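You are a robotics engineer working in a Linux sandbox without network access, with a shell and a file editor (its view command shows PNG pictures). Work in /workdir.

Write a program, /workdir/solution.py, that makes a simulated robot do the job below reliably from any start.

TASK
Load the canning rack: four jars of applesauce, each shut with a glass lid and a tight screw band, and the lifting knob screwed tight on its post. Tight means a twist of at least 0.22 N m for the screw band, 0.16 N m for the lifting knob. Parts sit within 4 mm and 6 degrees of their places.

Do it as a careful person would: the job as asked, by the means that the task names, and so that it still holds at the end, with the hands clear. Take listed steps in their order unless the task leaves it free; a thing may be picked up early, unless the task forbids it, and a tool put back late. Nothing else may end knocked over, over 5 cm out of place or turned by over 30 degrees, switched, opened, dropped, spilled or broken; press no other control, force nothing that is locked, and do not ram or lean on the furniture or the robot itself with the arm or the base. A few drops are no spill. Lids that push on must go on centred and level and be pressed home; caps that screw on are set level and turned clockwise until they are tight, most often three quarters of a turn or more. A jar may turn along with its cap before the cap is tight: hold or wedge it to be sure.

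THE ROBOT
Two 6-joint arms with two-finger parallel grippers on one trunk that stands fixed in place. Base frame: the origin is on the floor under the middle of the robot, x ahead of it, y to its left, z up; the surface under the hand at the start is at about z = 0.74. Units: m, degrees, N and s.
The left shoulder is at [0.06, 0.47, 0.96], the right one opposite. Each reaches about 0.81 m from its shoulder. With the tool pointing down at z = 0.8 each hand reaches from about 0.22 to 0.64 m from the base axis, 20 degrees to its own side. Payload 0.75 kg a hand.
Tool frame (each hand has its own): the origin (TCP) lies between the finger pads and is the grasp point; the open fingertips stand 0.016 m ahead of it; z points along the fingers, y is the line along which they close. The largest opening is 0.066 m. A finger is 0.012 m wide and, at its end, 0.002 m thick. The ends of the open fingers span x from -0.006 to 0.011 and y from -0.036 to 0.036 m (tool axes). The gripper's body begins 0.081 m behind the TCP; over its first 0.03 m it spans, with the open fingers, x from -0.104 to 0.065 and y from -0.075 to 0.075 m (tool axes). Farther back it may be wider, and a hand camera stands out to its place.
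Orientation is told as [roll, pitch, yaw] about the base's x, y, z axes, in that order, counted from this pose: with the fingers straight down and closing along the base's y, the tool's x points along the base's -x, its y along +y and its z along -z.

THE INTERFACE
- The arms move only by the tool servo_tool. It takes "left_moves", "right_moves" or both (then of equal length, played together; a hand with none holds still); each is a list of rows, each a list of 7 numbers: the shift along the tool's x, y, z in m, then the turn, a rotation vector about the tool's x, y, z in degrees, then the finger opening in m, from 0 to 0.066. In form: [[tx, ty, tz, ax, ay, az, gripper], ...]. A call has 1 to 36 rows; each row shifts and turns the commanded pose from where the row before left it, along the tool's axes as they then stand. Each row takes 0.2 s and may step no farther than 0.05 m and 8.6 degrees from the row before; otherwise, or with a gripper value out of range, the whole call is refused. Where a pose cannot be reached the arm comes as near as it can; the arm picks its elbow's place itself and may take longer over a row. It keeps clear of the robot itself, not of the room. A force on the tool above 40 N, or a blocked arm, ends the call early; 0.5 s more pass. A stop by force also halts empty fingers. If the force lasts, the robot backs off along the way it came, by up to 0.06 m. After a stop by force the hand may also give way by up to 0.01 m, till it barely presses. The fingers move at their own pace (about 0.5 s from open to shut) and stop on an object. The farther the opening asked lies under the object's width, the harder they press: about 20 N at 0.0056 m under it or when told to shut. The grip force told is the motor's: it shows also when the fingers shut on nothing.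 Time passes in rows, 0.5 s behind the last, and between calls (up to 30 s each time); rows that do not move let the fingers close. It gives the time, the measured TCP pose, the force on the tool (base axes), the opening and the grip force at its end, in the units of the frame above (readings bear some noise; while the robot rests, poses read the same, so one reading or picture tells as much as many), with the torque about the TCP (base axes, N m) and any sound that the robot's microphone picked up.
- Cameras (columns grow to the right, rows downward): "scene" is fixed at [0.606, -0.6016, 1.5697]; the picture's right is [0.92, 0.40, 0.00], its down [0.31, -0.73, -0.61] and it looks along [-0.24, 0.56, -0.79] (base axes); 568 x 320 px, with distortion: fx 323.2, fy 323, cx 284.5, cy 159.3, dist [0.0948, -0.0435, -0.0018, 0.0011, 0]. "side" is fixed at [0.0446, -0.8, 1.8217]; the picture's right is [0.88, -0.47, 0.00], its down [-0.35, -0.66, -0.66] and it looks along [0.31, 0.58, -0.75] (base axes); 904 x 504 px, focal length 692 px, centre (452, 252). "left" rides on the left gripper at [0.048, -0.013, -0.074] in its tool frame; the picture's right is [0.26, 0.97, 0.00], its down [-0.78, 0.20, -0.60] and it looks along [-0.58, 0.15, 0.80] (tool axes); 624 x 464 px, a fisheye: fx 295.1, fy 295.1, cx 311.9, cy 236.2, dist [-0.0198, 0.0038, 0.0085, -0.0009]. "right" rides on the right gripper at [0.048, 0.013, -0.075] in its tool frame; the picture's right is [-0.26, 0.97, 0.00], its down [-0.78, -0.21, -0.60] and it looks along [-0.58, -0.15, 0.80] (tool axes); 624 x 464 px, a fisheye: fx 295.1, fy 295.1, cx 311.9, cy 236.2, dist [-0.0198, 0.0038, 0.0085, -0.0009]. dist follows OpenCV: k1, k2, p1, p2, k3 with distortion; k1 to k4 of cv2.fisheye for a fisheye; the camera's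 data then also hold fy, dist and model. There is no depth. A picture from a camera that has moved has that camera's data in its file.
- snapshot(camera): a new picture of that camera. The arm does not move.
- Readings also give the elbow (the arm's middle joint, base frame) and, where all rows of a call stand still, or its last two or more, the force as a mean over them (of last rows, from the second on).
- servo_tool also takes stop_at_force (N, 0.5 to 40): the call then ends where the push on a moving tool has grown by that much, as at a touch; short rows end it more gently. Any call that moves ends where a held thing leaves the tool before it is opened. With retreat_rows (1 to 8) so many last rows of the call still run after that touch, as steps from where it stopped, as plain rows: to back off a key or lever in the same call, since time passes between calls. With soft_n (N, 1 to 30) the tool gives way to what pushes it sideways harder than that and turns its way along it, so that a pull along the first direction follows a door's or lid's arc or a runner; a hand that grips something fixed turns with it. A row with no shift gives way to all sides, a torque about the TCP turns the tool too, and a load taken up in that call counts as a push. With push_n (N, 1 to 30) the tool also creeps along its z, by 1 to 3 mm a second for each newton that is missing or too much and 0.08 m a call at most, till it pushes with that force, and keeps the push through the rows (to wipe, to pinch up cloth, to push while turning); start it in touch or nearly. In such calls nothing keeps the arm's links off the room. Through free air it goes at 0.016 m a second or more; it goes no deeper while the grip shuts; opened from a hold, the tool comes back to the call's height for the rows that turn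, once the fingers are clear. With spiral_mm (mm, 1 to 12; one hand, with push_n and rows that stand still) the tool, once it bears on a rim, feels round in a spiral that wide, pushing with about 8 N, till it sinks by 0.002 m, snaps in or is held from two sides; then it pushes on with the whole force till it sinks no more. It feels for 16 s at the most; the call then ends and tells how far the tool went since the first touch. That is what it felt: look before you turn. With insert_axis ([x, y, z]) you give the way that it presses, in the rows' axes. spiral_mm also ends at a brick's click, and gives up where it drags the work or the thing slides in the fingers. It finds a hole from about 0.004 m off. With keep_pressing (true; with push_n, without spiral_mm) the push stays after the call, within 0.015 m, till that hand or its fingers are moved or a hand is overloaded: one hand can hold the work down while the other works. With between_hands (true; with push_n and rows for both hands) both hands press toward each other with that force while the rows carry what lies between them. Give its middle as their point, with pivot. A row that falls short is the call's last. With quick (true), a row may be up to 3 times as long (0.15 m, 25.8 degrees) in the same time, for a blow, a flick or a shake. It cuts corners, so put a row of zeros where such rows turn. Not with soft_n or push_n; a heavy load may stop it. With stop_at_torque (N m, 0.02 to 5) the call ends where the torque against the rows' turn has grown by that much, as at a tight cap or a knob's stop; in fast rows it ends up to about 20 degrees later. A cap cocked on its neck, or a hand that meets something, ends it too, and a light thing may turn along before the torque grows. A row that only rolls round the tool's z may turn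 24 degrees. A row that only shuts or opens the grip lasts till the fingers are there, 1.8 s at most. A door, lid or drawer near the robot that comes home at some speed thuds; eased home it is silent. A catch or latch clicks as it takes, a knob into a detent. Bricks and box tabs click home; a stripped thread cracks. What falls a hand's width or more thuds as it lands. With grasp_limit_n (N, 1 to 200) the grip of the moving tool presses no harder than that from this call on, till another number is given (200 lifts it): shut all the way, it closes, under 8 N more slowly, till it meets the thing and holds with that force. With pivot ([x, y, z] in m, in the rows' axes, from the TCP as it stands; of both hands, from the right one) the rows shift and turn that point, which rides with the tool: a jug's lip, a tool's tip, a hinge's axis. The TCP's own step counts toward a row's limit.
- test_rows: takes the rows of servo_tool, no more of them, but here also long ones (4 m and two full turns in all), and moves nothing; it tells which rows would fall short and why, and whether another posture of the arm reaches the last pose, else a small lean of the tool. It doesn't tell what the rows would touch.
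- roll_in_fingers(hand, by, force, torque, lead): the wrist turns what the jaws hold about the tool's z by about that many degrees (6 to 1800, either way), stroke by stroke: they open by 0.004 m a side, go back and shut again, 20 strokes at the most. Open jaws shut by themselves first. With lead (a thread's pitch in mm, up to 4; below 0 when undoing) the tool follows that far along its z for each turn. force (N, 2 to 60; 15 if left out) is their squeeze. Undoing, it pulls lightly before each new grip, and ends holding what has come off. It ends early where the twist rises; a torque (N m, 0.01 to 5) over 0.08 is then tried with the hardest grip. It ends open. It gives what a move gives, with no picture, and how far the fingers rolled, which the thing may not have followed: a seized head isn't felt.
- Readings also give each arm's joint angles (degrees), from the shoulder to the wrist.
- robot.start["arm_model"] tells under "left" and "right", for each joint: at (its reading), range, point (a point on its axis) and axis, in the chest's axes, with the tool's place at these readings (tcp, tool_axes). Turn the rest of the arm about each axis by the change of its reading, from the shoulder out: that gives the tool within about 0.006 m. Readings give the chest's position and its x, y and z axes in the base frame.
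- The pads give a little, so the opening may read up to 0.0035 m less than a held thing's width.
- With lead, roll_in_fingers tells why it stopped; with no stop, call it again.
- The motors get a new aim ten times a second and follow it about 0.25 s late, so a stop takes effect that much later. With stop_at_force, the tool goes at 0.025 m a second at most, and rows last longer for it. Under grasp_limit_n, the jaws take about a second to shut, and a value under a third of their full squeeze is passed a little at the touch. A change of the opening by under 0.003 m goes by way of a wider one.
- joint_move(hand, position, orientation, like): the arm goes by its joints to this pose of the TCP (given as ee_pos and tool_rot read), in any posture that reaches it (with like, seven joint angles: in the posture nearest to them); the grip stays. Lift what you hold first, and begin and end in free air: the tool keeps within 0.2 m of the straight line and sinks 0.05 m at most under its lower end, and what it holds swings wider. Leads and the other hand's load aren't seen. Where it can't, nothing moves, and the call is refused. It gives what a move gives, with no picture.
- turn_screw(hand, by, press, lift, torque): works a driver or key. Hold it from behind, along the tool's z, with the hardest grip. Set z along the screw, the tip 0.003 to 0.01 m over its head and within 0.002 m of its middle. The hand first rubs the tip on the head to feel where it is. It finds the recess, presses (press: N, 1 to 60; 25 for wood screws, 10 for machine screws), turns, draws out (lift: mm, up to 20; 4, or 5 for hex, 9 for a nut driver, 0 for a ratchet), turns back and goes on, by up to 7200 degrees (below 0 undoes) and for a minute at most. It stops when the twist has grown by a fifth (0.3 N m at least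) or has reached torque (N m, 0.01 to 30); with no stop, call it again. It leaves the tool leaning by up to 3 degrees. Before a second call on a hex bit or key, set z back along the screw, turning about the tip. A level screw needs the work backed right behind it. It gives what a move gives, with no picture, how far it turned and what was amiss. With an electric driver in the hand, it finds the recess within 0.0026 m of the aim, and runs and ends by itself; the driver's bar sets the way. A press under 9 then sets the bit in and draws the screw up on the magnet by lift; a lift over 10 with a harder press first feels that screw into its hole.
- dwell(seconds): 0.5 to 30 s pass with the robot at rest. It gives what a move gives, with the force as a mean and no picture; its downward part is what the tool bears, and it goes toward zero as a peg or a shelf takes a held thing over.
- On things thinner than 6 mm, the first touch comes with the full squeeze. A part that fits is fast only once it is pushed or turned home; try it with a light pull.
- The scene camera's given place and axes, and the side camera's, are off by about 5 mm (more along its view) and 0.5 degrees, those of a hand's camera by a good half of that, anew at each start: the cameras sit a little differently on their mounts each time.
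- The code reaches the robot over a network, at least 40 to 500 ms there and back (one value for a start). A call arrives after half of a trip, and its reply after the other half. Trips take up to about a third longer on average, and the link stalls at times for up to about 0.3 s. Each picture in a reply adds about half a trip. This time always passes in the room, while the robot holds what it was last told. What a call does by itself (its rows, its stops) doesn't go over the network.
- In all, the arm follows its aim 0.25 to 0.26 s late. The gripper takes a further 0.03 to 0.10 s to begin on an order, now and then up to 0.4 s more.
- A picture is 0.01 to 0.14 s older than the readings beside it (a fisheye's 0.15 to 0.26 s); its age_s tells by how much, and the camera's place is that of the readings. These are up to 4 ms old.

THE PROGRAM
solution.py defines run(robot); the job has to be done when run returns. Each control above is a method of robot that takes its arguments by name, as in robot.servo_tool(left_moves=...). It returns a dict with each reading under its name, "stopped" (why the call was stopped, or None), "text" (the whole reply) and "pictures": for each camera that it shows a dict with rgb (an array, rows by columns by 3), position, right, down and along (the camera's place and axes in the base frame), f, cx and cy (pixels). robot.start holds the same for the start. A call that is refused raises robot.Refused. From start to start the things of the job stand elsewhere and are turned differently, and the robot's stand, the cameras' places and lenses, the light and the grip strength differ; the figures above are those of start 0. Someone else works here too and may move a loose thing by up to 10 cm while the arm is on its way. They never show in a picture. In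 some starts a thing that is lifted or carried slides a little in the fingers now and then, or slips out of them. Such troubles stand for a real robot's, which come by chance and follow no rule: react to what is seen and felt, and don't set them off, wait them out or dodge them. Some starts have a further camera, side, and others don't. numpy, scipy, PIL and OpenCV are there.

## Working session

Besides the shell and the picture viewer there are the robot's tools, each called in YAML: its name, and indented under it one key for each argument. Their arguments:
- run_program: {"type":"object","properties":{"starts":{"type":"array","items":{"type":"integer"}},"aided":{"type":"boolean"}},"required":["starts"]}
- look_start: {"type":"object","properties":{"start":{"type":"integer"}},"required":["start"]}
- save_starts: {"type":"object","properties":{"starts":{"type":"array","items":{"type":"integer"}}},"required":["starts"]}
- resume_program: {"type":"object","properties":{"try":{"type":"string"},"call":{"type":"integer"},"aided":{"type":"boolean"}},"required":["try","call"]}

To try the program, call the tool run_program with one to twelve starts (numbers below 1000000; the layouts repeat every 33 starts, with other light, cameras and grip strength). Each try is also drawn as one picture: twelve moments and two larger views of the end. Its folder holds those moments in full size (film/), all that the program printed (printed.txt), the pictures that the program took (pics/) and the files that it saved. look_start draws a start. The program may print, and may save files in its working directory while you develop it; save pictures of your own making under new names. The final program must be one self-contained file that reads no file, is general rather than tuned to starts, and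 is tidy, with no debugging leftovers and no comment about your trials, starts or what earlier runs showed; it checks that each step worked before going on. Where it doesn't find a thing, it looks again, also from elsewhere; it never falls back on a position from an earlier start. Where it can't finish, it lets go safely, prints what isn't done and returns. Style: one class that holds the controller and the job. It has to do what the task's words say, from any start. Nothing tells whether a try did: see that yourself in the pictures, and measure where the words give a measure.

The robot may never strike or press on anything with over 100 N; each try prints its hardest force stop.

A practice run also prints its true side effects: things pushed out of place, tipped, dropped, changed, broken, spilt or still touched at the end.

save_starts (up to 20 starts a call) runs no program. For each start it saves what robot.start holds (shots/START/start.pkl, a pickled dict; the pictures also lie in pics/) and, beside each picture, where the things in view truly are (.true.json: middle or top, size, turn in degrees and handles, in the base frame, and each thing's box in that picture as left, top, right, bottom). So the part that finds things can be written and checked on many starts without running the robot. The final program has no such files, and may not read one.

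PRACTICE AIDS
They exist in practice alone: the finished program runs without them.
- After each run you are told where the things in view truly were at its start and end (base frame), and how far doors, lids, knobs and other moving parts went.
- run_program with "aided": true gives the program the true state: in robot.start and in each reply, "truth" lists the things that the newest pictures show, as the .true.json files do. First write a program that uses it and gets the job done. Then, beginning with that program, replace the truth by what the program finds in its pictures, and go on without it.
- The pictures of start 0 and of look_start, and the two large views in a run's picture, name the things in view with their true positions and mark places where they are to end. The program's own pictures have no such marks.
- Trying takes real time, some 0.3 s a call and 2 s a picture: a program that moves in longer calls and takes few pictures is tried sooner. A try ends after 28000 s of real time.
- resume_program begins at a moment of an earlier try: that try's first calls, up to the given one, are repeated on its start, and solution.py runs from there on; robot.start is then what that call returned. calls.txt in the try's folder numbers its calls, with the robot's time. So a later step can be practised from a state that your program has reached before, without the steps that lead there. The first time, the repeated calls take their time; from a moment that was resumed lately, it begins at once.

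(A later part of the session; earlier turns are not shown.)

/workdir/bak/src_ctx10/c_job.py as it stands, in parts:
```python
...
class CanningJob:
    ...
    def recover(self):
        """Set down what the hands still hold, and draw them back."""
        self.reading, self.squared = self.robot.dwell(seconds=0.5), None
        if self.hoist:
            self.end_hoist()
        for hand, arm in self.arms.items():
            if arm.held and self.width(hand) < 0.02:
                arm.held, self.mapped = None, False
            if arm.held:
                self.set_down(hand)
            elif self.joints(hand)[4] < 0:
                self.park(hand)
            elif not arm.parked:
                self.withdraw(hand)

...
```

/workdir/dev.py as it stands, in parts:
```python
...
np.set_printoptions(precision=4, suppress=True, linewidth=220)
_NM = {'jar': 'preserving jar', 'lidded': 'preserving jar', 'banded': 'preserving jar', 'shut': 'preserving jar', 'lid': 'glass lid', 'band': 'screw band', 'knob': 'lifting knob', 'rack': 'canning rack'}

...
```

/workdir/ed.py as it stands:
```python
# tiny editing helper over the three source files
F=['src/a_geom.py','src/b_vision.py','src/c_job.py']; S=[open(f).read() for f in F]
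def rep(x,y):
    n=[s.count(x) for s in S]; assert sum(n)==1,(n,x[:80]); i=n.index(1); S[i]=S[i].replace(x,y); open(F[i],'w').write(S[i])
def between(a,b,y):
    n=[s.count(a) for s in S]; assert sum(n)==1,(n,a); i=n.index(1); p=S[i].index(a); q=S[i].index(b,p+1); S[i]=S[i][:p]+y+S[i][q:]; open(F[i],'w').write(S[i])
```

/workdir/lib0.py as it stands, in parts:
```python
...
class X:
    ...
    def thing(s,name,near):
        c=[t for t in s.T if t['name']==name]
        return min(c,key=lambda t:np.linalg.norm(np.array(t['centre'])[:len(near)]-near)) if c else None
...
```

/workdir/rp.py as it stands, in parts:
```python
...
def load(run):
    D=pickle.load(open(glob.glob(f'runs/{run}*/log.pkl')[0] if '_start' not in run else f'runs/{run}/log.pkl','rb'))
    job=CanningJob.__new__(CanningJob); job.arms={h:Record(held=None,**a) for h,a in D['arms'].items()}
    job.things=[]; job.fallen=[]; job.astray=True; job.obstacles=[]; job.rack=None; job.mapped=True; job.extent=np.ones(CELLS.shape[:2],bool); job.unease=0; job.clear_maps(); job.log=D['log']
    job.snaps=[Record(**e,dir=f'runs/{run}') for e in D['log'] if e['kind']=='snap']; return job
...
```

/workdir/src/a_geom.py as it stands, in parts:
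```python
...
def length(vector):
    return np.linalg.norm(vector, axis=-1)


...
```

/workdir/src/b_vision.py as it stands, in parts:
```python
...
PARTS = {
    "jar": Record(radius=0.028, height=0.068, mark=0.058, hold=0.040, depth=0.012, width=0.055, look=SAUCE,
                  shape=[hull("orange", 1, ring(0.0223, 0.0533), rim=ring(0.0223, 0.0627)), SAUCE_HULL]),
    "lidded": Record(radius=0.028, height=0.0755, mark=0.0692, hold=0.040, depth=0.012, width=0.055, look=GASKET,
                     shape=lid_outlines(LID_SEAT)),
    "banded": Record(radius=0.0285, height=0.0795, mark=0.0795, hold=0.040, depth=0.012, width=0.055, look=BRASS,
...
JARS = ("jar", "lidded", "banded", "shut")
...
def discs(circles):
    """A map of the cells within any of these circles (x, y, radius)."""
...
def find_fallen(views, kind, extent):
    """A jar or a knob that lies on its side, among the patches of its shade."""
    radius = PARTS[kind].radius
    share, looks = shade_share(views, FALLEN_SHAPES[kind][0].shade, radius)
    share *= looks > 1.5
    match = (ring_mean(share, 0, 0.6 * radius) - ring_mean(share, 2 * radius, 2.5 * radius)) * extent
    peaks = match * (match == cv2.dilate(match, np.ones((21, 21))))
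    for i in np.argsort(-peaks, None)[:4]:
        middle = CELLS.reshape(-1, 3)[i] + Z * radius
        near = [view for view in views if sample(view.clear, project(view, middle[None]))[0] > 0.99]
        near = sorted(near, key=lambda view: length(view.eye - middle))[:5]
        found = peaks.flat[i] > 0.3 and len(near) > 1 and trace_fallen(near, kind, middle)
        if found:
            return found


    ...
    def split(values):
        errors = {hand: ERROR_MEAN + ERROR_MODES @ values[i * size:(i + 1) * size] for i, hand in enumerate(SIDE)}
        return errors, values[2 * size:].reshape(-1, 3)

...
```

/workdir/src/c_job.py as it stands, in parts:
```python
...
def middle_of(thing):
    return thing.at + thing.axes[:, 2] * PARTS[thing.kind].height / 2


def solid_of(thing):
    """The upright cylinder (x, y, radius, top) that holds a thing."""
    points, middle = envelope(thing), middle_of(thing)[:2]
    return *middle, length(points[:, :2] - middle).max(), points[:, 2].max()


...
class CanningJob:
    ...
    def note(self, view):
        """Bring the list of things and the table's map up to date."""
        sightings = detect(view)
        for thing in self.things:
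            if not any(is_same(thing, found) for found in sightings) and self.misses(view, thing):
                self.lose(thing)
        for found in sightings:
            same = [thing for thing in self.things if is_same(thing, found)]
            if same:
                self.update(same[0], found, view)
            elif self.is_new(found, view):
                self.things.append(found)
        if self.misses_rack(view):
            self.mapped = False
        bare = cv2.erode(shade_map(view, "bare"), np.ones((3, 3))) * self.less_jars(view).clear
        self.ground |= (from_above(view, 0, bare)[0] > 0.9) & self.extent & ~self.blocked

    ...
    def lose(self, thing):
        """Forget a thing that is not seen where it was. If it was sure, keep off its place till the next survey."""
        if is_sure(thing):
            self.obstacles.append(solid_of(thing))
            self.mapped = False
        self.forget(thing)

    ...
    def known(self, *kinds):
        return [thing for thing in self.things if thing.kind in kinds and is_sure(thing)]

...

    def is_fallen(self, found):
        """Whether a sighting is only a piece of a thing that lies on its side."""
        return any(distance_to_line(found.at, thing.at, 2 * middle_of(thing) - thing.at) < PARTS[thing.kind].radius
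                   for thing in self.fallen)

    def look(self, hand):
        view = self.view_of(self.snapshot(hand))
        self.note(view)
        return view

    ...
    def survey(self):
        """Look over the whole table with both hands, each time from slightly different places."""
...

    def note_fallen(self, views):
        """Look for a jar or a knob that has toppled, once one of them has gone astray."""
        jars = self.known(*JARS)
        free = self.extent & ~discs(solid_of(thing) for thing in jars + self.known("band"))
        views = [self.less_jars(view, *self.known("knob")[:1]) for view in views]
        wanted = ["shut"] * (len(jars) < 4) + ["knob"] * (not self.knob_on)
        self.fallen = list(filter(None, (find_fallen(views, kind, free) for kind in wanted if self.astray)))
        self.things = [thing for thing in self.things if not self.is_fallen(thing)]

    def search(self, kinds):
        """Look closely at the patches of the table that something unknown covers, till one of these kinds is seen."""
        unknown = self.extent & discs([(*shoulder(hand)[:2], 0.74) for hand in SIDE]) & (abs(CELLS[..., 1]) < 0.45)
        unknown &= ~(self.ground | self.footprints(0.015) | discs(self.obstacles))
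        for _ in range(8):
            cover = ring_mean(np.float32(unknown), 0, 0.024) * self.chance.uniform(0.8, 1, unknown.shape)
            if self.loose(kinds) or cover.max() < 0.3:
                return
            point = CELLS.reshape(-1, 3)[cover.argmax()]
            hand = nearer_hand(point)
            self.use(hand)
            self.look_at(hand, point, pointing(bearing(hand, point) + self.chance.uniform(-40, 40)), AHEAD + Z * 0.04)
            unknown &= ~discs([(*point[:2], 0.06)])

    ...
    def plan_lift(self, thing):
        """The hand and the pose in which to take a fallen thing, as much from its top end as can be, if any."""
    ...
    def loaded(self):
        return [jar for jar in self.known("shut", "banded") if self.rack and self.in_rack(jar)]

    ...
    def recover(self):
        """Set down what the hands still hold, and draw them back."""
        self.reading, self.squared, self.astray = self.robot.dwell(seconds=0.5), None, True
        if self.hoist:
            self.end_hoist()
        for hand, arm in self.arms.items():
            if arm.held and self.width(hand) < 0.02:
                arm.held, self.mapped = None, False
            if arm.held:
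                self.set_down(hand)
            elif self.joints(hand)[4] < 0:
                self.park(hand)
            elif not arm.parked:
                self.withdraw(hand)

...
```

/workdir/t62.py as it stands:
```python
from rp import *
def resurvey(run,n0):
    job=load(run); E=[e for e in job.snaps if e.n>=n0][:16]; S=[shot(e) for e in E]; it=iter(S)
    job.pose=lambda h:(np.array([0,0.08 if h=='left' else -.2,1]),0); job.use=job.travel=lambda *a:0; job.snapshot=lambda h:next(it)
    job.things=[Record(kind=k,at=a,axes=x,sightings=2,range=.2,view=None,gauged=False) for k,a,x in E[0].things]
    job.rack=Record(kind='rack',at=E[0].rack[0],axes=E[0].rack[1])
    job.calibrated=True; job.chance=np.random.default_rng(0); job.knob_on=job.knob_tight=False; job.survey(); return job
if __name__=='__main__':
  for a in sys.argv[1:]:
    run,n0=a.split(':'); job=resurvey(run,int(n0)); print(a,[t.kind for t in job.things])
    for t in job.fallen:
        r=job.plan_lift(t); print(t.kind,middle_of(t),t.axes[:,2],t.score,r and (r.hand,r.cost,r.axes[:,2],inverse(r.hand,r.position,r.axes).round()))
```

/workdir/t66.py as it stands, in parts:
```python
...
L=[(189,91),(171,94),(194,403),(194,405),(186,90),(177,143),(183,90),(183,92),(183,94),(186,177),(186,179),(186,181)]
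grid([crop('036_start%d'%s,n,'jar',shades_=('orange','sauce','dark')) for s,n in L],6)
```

```bash
cd /workdir && python - <<'E'
from ed import *
between('    def note_fallen(','    def search(','''    def note_fallen(self, views):
        """Look for a jar or a knob that has toppled, if something has gone astray since the last survey."""
        kinds = ["shut"] * self.astray + ["knob"] * (self.astray and not self.knob_on)
        free = self.extent & ~discs(map(solid_of, self.loaded()))
        self.fallen, self.astray = list(filter(None, (find_fallen(views, kind, free) for kind in kinds))), False
        self.things = [thing for thing in self.things if not self.is_fallen(thing)]

''')
between('    def is_fallen(','    def look(','''    def is_fallen(self, found):
        """Whether a sighting is only a piece of a thing that lies on its side."""
        return any(length((middle_of(thing) - found.at)[:2]) < 1.7 * PARTS[thing.kind].radius for thing in self.fallen
                   if found.kind != "lid" and (found.kind == "knob") == (thing.kind == "knob"))

''')
rep('self.reading, self.squared, self.astray = self.robot.dwell(seconds=0.5), None, True','self.reading, self.squared = self.robot.dwell(seconds=0.5), None')
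rep('arm.held, self.mapped = None, False','arm.held, self.mapped, self.astray = None, False, True')
rep('''            self.obstacles.append(solid_of(thing))
            self.mapped = False
''','''            self.obstacles.append(solid_of(thing))
            self.mapped, self.astray = False, True
''')
rep('''            self.mapped = False
            raise RuntimeError(f"no {kinds[0]} is in sight")''','''            self.mapped, self.astray = False, True
            raise RuntimeError(f"no {kinds[0]} is in sight")''')
rep("np.argsort(-peaks, None)[:4]","np.argsort(-peaks, None)[:6]")
E
cat > t68.py <<'E'
from t62 import *
from multiprocessing import Pool
def one(a):
    run,n=a; job=load(run); E=[e for e in job.snaps if e.n<=n][-16:]
    T=[t for e in E for t in e.truth if t['centre'][2]>.7 and t['name'] in('preserving jar','lifting knob')]
    job=resurvey(run,E[0].n); s='%s:%d jars %d knobs %d | '%(run[-3:],n,len(job.known(*JARS)),len(job.known('knob')))
    for t in job.fallen:
        r=job.plan_lift(t); c=t.at+t.axes[:,2]*(.017 if t.kind=='knob' else .034); u=min(T,key=lambda u:length(c-u['centre']))
        s+='%s err%.0f t%d %s near %s; '%(t.kind,1000*length(c-u['centre']),u['tilt'],r and '%s c%.1f t%.0f'%(r.hand,r.cost,np.degrees(np.arccos(-r.axes[:,2]@t.axes[:,2]))),[(x.kind,round(length((x.at-middle_of(t))[:2]),3)) for x in job.things if length((x.at-middle_of(t))[:2])<.075])
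    return s
if __name__=='__main__':
    A=[('036_start'+a.split(':')[0],int(a.split(':')[1])) for a in sys.argv[1:]]
    print('\n'.join(Pool(2).map(one,A,1)).replace('np.float64',''))
E
time python t68.py 165:316 177:85 194:326 196:88 192:87 189:86 180:171 180:297 183:87 194:175 168:582 171:357
```

```text
165:316 jars 3 knobs 0 | shut err3 t82 right c0.0 t35 near [('lid', (0.071))]; 
177:85 jars 3 knobs 1 | jar err3 t90 left c0.0 t35 near []; 
194:326 jars 3 knobs 1 | jar err3 t90 right c0.0 t45 near []; 
196:88 jars 3 knobs 1 | jar err3 t90 left c2.2 t60 near []; 
192:87 jars 3 knobs 1 | jar err4 t92 left c0.2 t55 near [('knob', (0.05))]; 
189:86 jars 3 knobs 1 | jar err3 t92 left c5.8 t70 near [('jar', (0.069)), ('knob', (0.055))]; 
180:171 jars 3 knobs 0 | jar err3 t92 None near [('jar', (0.064))]; knob err3 t71 left c3.5 t55 near []; 
180:297 jars 3 knobs 0 | 
183:87 jars 3 knobs 1 | jar err11 t92 None near [('jar', (0.074))]; 
194:175 jars 3 knobs 0 | jar err4 t90 right c0.0 t55 near []; knob err3 t69 None near []; 
168:582 jars 2 knobs 0 | shut err4 t90 right c6.5 t55 near []; 
171:357 jars 2 knobs 0 | shut err1 t90 left c5.3 t60 near [('knob', (0.072))]; 
real	2m4.284s
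user	3m50.152s
sys	0m1.116s
```

```bash
cd /workdir && cat build.sh && wc -l src/*.py dev.py && grep -n "EXPERIMENT\|MAX_FAILURES" dev.py && ls runs | tail -30
```

```text
cd /workdir; cat src/a_geom.py src/b_vision.py src/c_job.py > sol.py
if [ "$1" = final ]; then cp sol.py solution.py; else cat sol.py dev.py > solution.py; fi
python -c "import solution" && wc -l solution.py
   177 src/a_geom.py
   491 src/b_vision.py
  1188 src/c_job.py
   153 dev.py
  2009 total
55:EXPERIMENT = topple; MAX_FAILURES = 2
147:        EXPERIMENT(job, say) if EXPERIMENT else job.run()
034_start148
034_start150
034_start154
034_start156
034_start157
034_start159
035_start134
035_start135
035_start138
035_start143
035_start145
035_start150
035_start154
035_start156
035_start159
035_start161
035_start162
035_start163
036_start165
036_start168
036_start171
036_start174
036_start177
036_start180
036_start183
036_start186
036_start189
036_start192
036_start194
036_start196
```

```bash
cd /workdir && cat dev.py
```

```text
# ---- development wrapper (not part of the final program)
import pickle, traceback, time as _time
np.set_printoptions(precision=4, suppress=True, linewidth=220)
_NM = {'jar': 'preserving jar', 'lidded': 'preserving jar', 'banded': 'preserving jar', 'shut': 'preserving jar', 'lid': 'glass lid', 'band': 'screw band', 'knob': 'lifting knob', 'rack': 'canning rack'}

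def stress(job, say):
    rng = np.random.default_rng(int(job.reading['left_ee_pos'][0] * 1e4)); put = job.put_down; count = {}
    def put_down(hand, goal, *a):
        SEARCH[:2] = 0; kind = job.arms[hand].held.kind; count[kind] = count.get(kind, 0) + 1
        if goal.base.kind in JARS and count[kind] == 1:
            for i in (0, 1): SEARCH[i] = about(Z, rng.choice([0, 180, 0, 180, 90, 270]) + rng.uniform(-30, 30) + bearing(hand, goal.base.at) + a[0]) @ X * rng.uniform(.004, .0065)
            say('OFFSETS', SEARCH[0], SEARCH[1])
        return put(hand, goal, *a)
    job.put_down = put_down; job.missing = lambda: [] if job.known('shut') else ['x']
    job.run()


def capped(job, say):
    kind = ['lidded', 'banded'][int(job.reading['left_ee_pos'][0] * 1e4) % 2]; f = job.shut_next_jar; done = []
    def g(jars):
        for jar in jars:
            if jar.kind == kind and not done: done.append(1); say('FORCED MOVE'); return job.bring_to_work(jar)
        f(jars)
    job.shut_next_jar = g
    job.run()


def topple(job, say):
    seed = int(job.reading['left_ee_pos'][0] * 1e4) + int(job.reading['right_contact_force'][0] * 10 + 50); rng = np.random.default_rng(seed)
    def knock(things):
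        cells, costs = job.spots(things[0]); room = np.minimum(on_map(job.table_room(), cells), job.gap(cells[:, None], []))
        near = np.minimum(*[length((cells - shoulder(h))[:, :2]) for h in SIDE])
        score = -np.minimum(room, .05) * 100 + rng.uniform(0, 1, len(cells)) + 30 * np.clip(near - .58, 0, 1) + 30 * np.clip(.36 - cells[:, 0], 0, 1) + 30 * np.clip(abs(cells[:, 1]) - .25, 0, 1)
        plan = job.plan_for_any(things, [on_table(cells[i], score[i] + 9) for i in np.argsort(score)[:25]]); hand, t = plan.hand, plan.thing
        job.take_hold(hand, t.kind, *job.approach(hand, t, t.kind, plan.take, plan.tilt)); job.take_along(hand, t); held = job.arms[hand].held; at = place_of(plan.goal)
        for h, psi, tilt in product(np.arange(.04, .14, .01), rng.permutation(np.arange(-150, 151, 15)), rng.permutation([plan.tilt + 60, plan.tilt - 60])):
            axes = pointing(bearing(hand, at) + psi, tilt); p = at + Z * h - axes @ middle_of(held); q = inverse(hand, p, axes)
            if 18 < q[4] < 115 and abs(q[3]) < 100 and abs(q[5]) < 160 and q[2] > 25 and q[1] < 80 and job.is_clear(hand, p, axes): break
        say('KNOCK', t.kind, hand, at, h, psi, tilt)
        job.travel(hand, p, axes); job.arms[hand].held = None; job.set_jaws(hand, OPEN); job.robot.dwell(seconds=2); job.park(hand); job.mapped = False; job.astray = True
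    def until(f):
        job.missing = lambda: [] if f() else ['x']; job.run()
    ok = lambda: job.mapped and not job.fallen
    job.survey()
    for kinds in (['jar'], ['knob'], ['shut']):
        if kinds == ['shut']: until(lambda: job.known('shut'))
        try: knock(job.known(*kinds))
        except Exception: say('KNOCK FAILED', traceback.format_exc()); job.recover(); continue
        until(ok)
        if kinds != ['knob']: job.inspect_rack('right')


EXPERIMENT = topple; MAX_FAILURES = 2


def run(robot):
    log = []; out = open('ev.txt', 'w'); st = Record(n=0, truth=[], depth=0, pics=0, t=0, troubles=0, seen={})
    def say(*a): print('%4d %5.0f' % (st.n, st.t), ' ' * st.depth, *a, file=out, flush=True)
    class Proxy:
        start = robot.start; Refused = robot.Refused
        def __getattr__(s, name):
            def f(**k):
                try: r = getattr(robot, name)(**k)
                except robot.Refused as e: say('REFUSED', name, str(e)[:200]); raise
                st.n += 1; st.t = r.get('time', st.t)
                if r.get('truth'): st.truth = r['truth']; st.seen.update({t['name']: t for t in st.truth if t['tilt'] > 40 and t['name'] in _NM.values()})
                if name != 'snapshot':
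                    if r.get('stopped'): say('STOP', r['stopped'][:110])
                    for l in r['text'].split('\n'):
                        if 'out of reach' in l or 'sound' in l.lower() or 'fell short' in l: say('TEXT', l[:170])
                    log.append(dict(kind=name, n=st.n, args=k, r={a: b for a, b in r.items() if a not in ('pictures', 'truth')}))
                return r
            return f
    job = CanningJob(Proxy())
    def tr(kind, at, axes):
        h = POST_TOP if kind == 'rack' else .068 if kind in JARS else PARTS[kind].height
        c = at + axes[:, 2] * h / 2; T = [t for t in st.truth if t['name'] == _NM[kind]]
        if not T: return ''
        t = min(T, key=lambda t: length(t['centre'] - c)); return 'err%s tilt%s' % (np.round((c - t['centre']) * 1000, 1), t['tilt'])
    def caps(t):
        J = [u for u in st.truth if u['name'] == _NM['jar'] and length((u['centre'] - t.at)[:2]) < .02]
        return J and t.kind in JARS and ' '.join('%s%s/%d' % (u['name'][6:], ((np.array(u['centre']) - J[0]['centre']) * 1000).round().astype(int), u['tilt']) for u in st.truth if u is not J[0] and length((u['centre'] - t.at)[:2]) < .02 and 'rack' not in u['name']) or ''
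    def fmt(a):
        if isinstance(a, Record):
            if hasattr(a, 'thing'): return 'PLAN %s %s->%s %s t%d y%d/%d c%.1f' % (a.hand, fmt(a.thing), a.goal.base.kind, place_of(a.goal).round(3), a.tilt, a.take, a.put, a.cost) + ' BOLD' * a.bold
            if hasattr(a, 'kind'): return '%s%s' % (a.kind, a.at.round(3))
            return '.'
        if isinstance(a, np.ndarray): return str(a.round(4)) if a.size < 4 else '.'
        return str(a) if isinstance(a, (str, int, float)) else '.'
    def wrapm(name, after=None, before=True):
        f = getattr(job, name)
        def g(*a, **k):
            if before: say(name, *map(fmt, a)); st.depth += 1
            try:
                r = f(*a, **k)
                if after: after(r, *a)
                return r
            except Exception as e:
                if name in ('step', 'recover'): say('TROUBLE', e if isinstance(e, RuntimeError) else traceback.format_exc()); st.troubles += 1
                raise
            finally:
                if before: st.depth -= 1
        setattr(job, name, g)
    for n in ('carry_out', 'screw_band', 'screw_knob', 'drag_rack', 'recover', 'set_aside', 'end_hoist', 'set_down', 'lose', 'search', 'square_lid', 'stand_up'): wrapm(n)
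    wrapm('step', before=False)
    def a_survey(r):
        say('errors', *[(h, a.error.round(1)) for h, a in job.arms.items()]); say('obstacles', len(job.obstacles), 'rack', job.rack.at)
        say(*['%s%s#%d' % (t.kind, t.at.round(3), t.sightings) for t in job.things])
        say('fallen', [(t.kind, middle_of(t), t.axes[:, 2].round(2)) for t in job.fallen], 'TRUE', [(t['name'], t['centre'], t['tilt']) for t in st.seen.values()])
        st.seen.clear()
        pickle.dump((job.ground, job.obstacles, [(t.kind, t.at) for t in job.things], job.rack), open('map%d.pkl' % st.n, 'wb'))
    wrapm('survey', a_survey)
    def a_snap(shot, hand):
        arm = job.arms[hand]; st.pics += 1; shot.n = st.n
        log.append(dict(kind='snap', n=st.n, hand=hand, q=shot.q, opening=shot.opening, truth=st.truth, held=arm.held and dict(vars(arm.held)),
                        things=[(t.kind, t.at.copy(), t.axes) for t in job.things], rack=job.rack and (job.rack.at, job.rack.axes), other=job.pose('right' if hand == 'left' else 'left')))
        cv2.imwrite('s%04d.png' % st.n, shot.rgb)
    wrapm('snapshot', a_snap, False)
    def dump(*a): pickle.dump(dict(log=log, arms={h: dict(error=a.error, camera=a.camera, table=getattr(a, 'table', None)) for h, a in job.arms.items()}), open('log.pkl', 'wb'))
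    wrapm('recover', dump, False); wrapm('screw_band', dump, False)
    def a_look(view, hand):
        held = job.arms[hand].held
        if held: say('inhand', held.kind, "%.2f" % held.score, (held.at * 1000).round(1), 'lean%.1f' % lean_of((view.tool[1] @ held.axes)[:, 2]), tr(held.kind, view.tool[0] + view.tool[1] @ held.at, view.tool[1] @ held.axes))
    wrapm('look', a_look, False)
    wrapm('inspect', lambda r, h, t, *a: say('seen', fmt(t), tr(t.kind, t.at, t.axes), caps(t)), False)
    wrapm('check_rack', lambda r, v: say('rack', job.rack.at, '%.1f' % turn_of(job.rack.axes)[2], tr('rack', job.rack.at, job.rack.axes)), False)
    wrapm('gauge', lambda r, h, t: say('gauged', fmt(t), 'lean%.1f' % lean_of(t.axes[:, 2]), tr('lid', t.at, t.axes)), False)
    def a_sits(r, h, base):
        held = job.arms[h].held; p, a = job.pose(h)
        if base.kind in JARS: say('sits', r, held.kind, "%.2f" % held.score, (held.at * 1000).round(1), 'lean%.1f' % lean_of(a @ held.axes[:, 2]), tr(held.kind, p + a @ held.at, a @ held.axes))
    wrapm('sits', a_sits, False)
    wrapm('plan_lift', lambda r, t: say('lift', middle_of(t), t.axes[:, 2].round(2), r and (r.hand, round(r.cost, 1), r.axes[:, 2].round(2), inverse(r.hand, r.position, r.axes).round())), False)
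    wrapm('catches', lambda r, h: say('catches', r, [(e['r'][h + '_ee_pos'][2], e['r'][h + '_contact_force'][2]) for e in log[-3:]]), False)
    def a_side(r, jar, at, side):
        T = [t for t in st.truth if t['name'] == _NM['jar']]; t = min(T, key=lambda t: length(t['centre'] - at)) if T else None
        say('side', (job.pose('left')[0]).round(4), 'jar', t and t['centre'], 'F', job.reading['left_contact_force'], job.reading['right_contact_force'])
    wrapm('hold_from_side', a_side, False)
    def a_settle(r, h, p, *a): say('settle', h[0], ((job.pose(h)[0] - p) * 1000).round(1))
    wrapm('settle', a_settle, False)
    wrapm('lower', lambda r, h, p, *a: say('lower', h[0], ((job.pose(h)[0] - p) * 1000).round(1), 'F', job.reading[h + '_contact_force']), False)
    wrapm('reach_down', lambda r, h, p, *a: say('down', h[0], ((job.pose(h)[0] - p) * 1000).round(1), 'F', job.reading[h + '_contact_force']), False)
    wrapm('set_jaws', lambda r, h, o, *a: o or say('grip', h[0], job.width(h), job.reading[h + '_finger_force']), False)
    wrapm('roll', lambda r, h, a, *b: a > 0 and say('roll', h[0], int(a), 'q6 %d' % job.joints(h)[5], 'T', job.reading[h + '_wrist_torque'][2], 'z%.4f' % job.pose(h)[0][2], 'F', job.reading[h + '_contact_force'], job.width(h), r), False)
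    try:
        EXPERIMENT(job, say) if EXPERIMENT else job.run()
        say('END', job.missing())
        print('END', job.missing(), 'calls', st.n, 'troubles', st.troubles)
    except Exception:
        say(traceback.format_exc()); print(traceback.format_exc()[-600:])
    finally:
        dump()
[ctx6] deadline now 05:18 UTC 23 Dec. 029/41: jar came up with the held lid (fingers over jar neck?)
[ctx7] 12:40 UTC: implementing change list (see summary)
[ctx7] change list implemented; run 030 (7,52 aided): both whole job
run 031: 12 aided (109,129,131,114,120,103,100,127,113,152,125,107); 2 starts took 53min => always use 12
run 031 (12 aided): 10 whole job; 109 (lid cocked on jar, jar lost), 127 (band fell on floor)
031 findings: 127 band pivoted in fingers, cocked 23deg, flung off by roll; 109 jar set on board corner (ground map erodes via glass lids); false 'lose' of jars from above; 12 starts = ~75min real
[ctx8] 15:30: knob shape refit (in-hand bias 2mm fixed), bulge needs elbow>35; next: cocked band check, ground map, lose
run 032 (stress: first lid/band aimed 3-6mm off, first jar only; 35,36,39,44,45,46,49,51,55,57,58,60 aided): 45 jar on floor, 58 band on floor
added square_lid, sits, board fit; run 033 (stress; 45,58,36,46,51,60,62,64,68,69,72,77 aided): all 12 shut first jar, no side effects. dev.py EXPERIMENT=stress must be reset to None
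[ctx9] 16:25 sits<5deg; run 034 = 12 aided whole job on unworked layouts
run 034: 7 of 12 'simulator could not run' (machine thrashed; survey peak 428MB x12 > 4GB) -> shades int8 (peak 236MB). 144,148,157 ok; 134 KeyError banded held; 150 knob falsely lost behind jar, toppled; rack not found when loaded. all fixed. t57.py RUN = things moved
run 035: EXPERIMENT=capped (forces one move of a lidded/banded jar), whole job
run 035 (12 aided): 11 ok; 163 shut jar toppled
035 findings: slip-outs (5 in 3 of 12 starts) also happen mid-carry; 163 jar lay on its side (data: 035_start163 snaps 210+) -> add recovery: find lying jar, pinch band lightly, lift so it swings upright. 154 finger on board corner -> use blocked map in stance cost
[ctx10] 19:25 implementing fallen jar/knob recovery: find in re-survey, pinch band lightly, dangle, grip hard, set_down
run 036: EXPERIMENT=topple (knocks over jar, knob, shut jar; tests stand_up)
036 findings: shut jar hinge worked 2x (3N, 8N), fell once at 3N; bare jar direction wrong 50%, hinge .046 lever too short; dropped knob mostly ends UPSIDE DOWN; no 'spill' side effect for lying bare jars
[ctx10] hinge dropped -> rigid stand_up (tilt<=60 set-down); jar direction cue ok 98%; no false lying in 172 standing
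```

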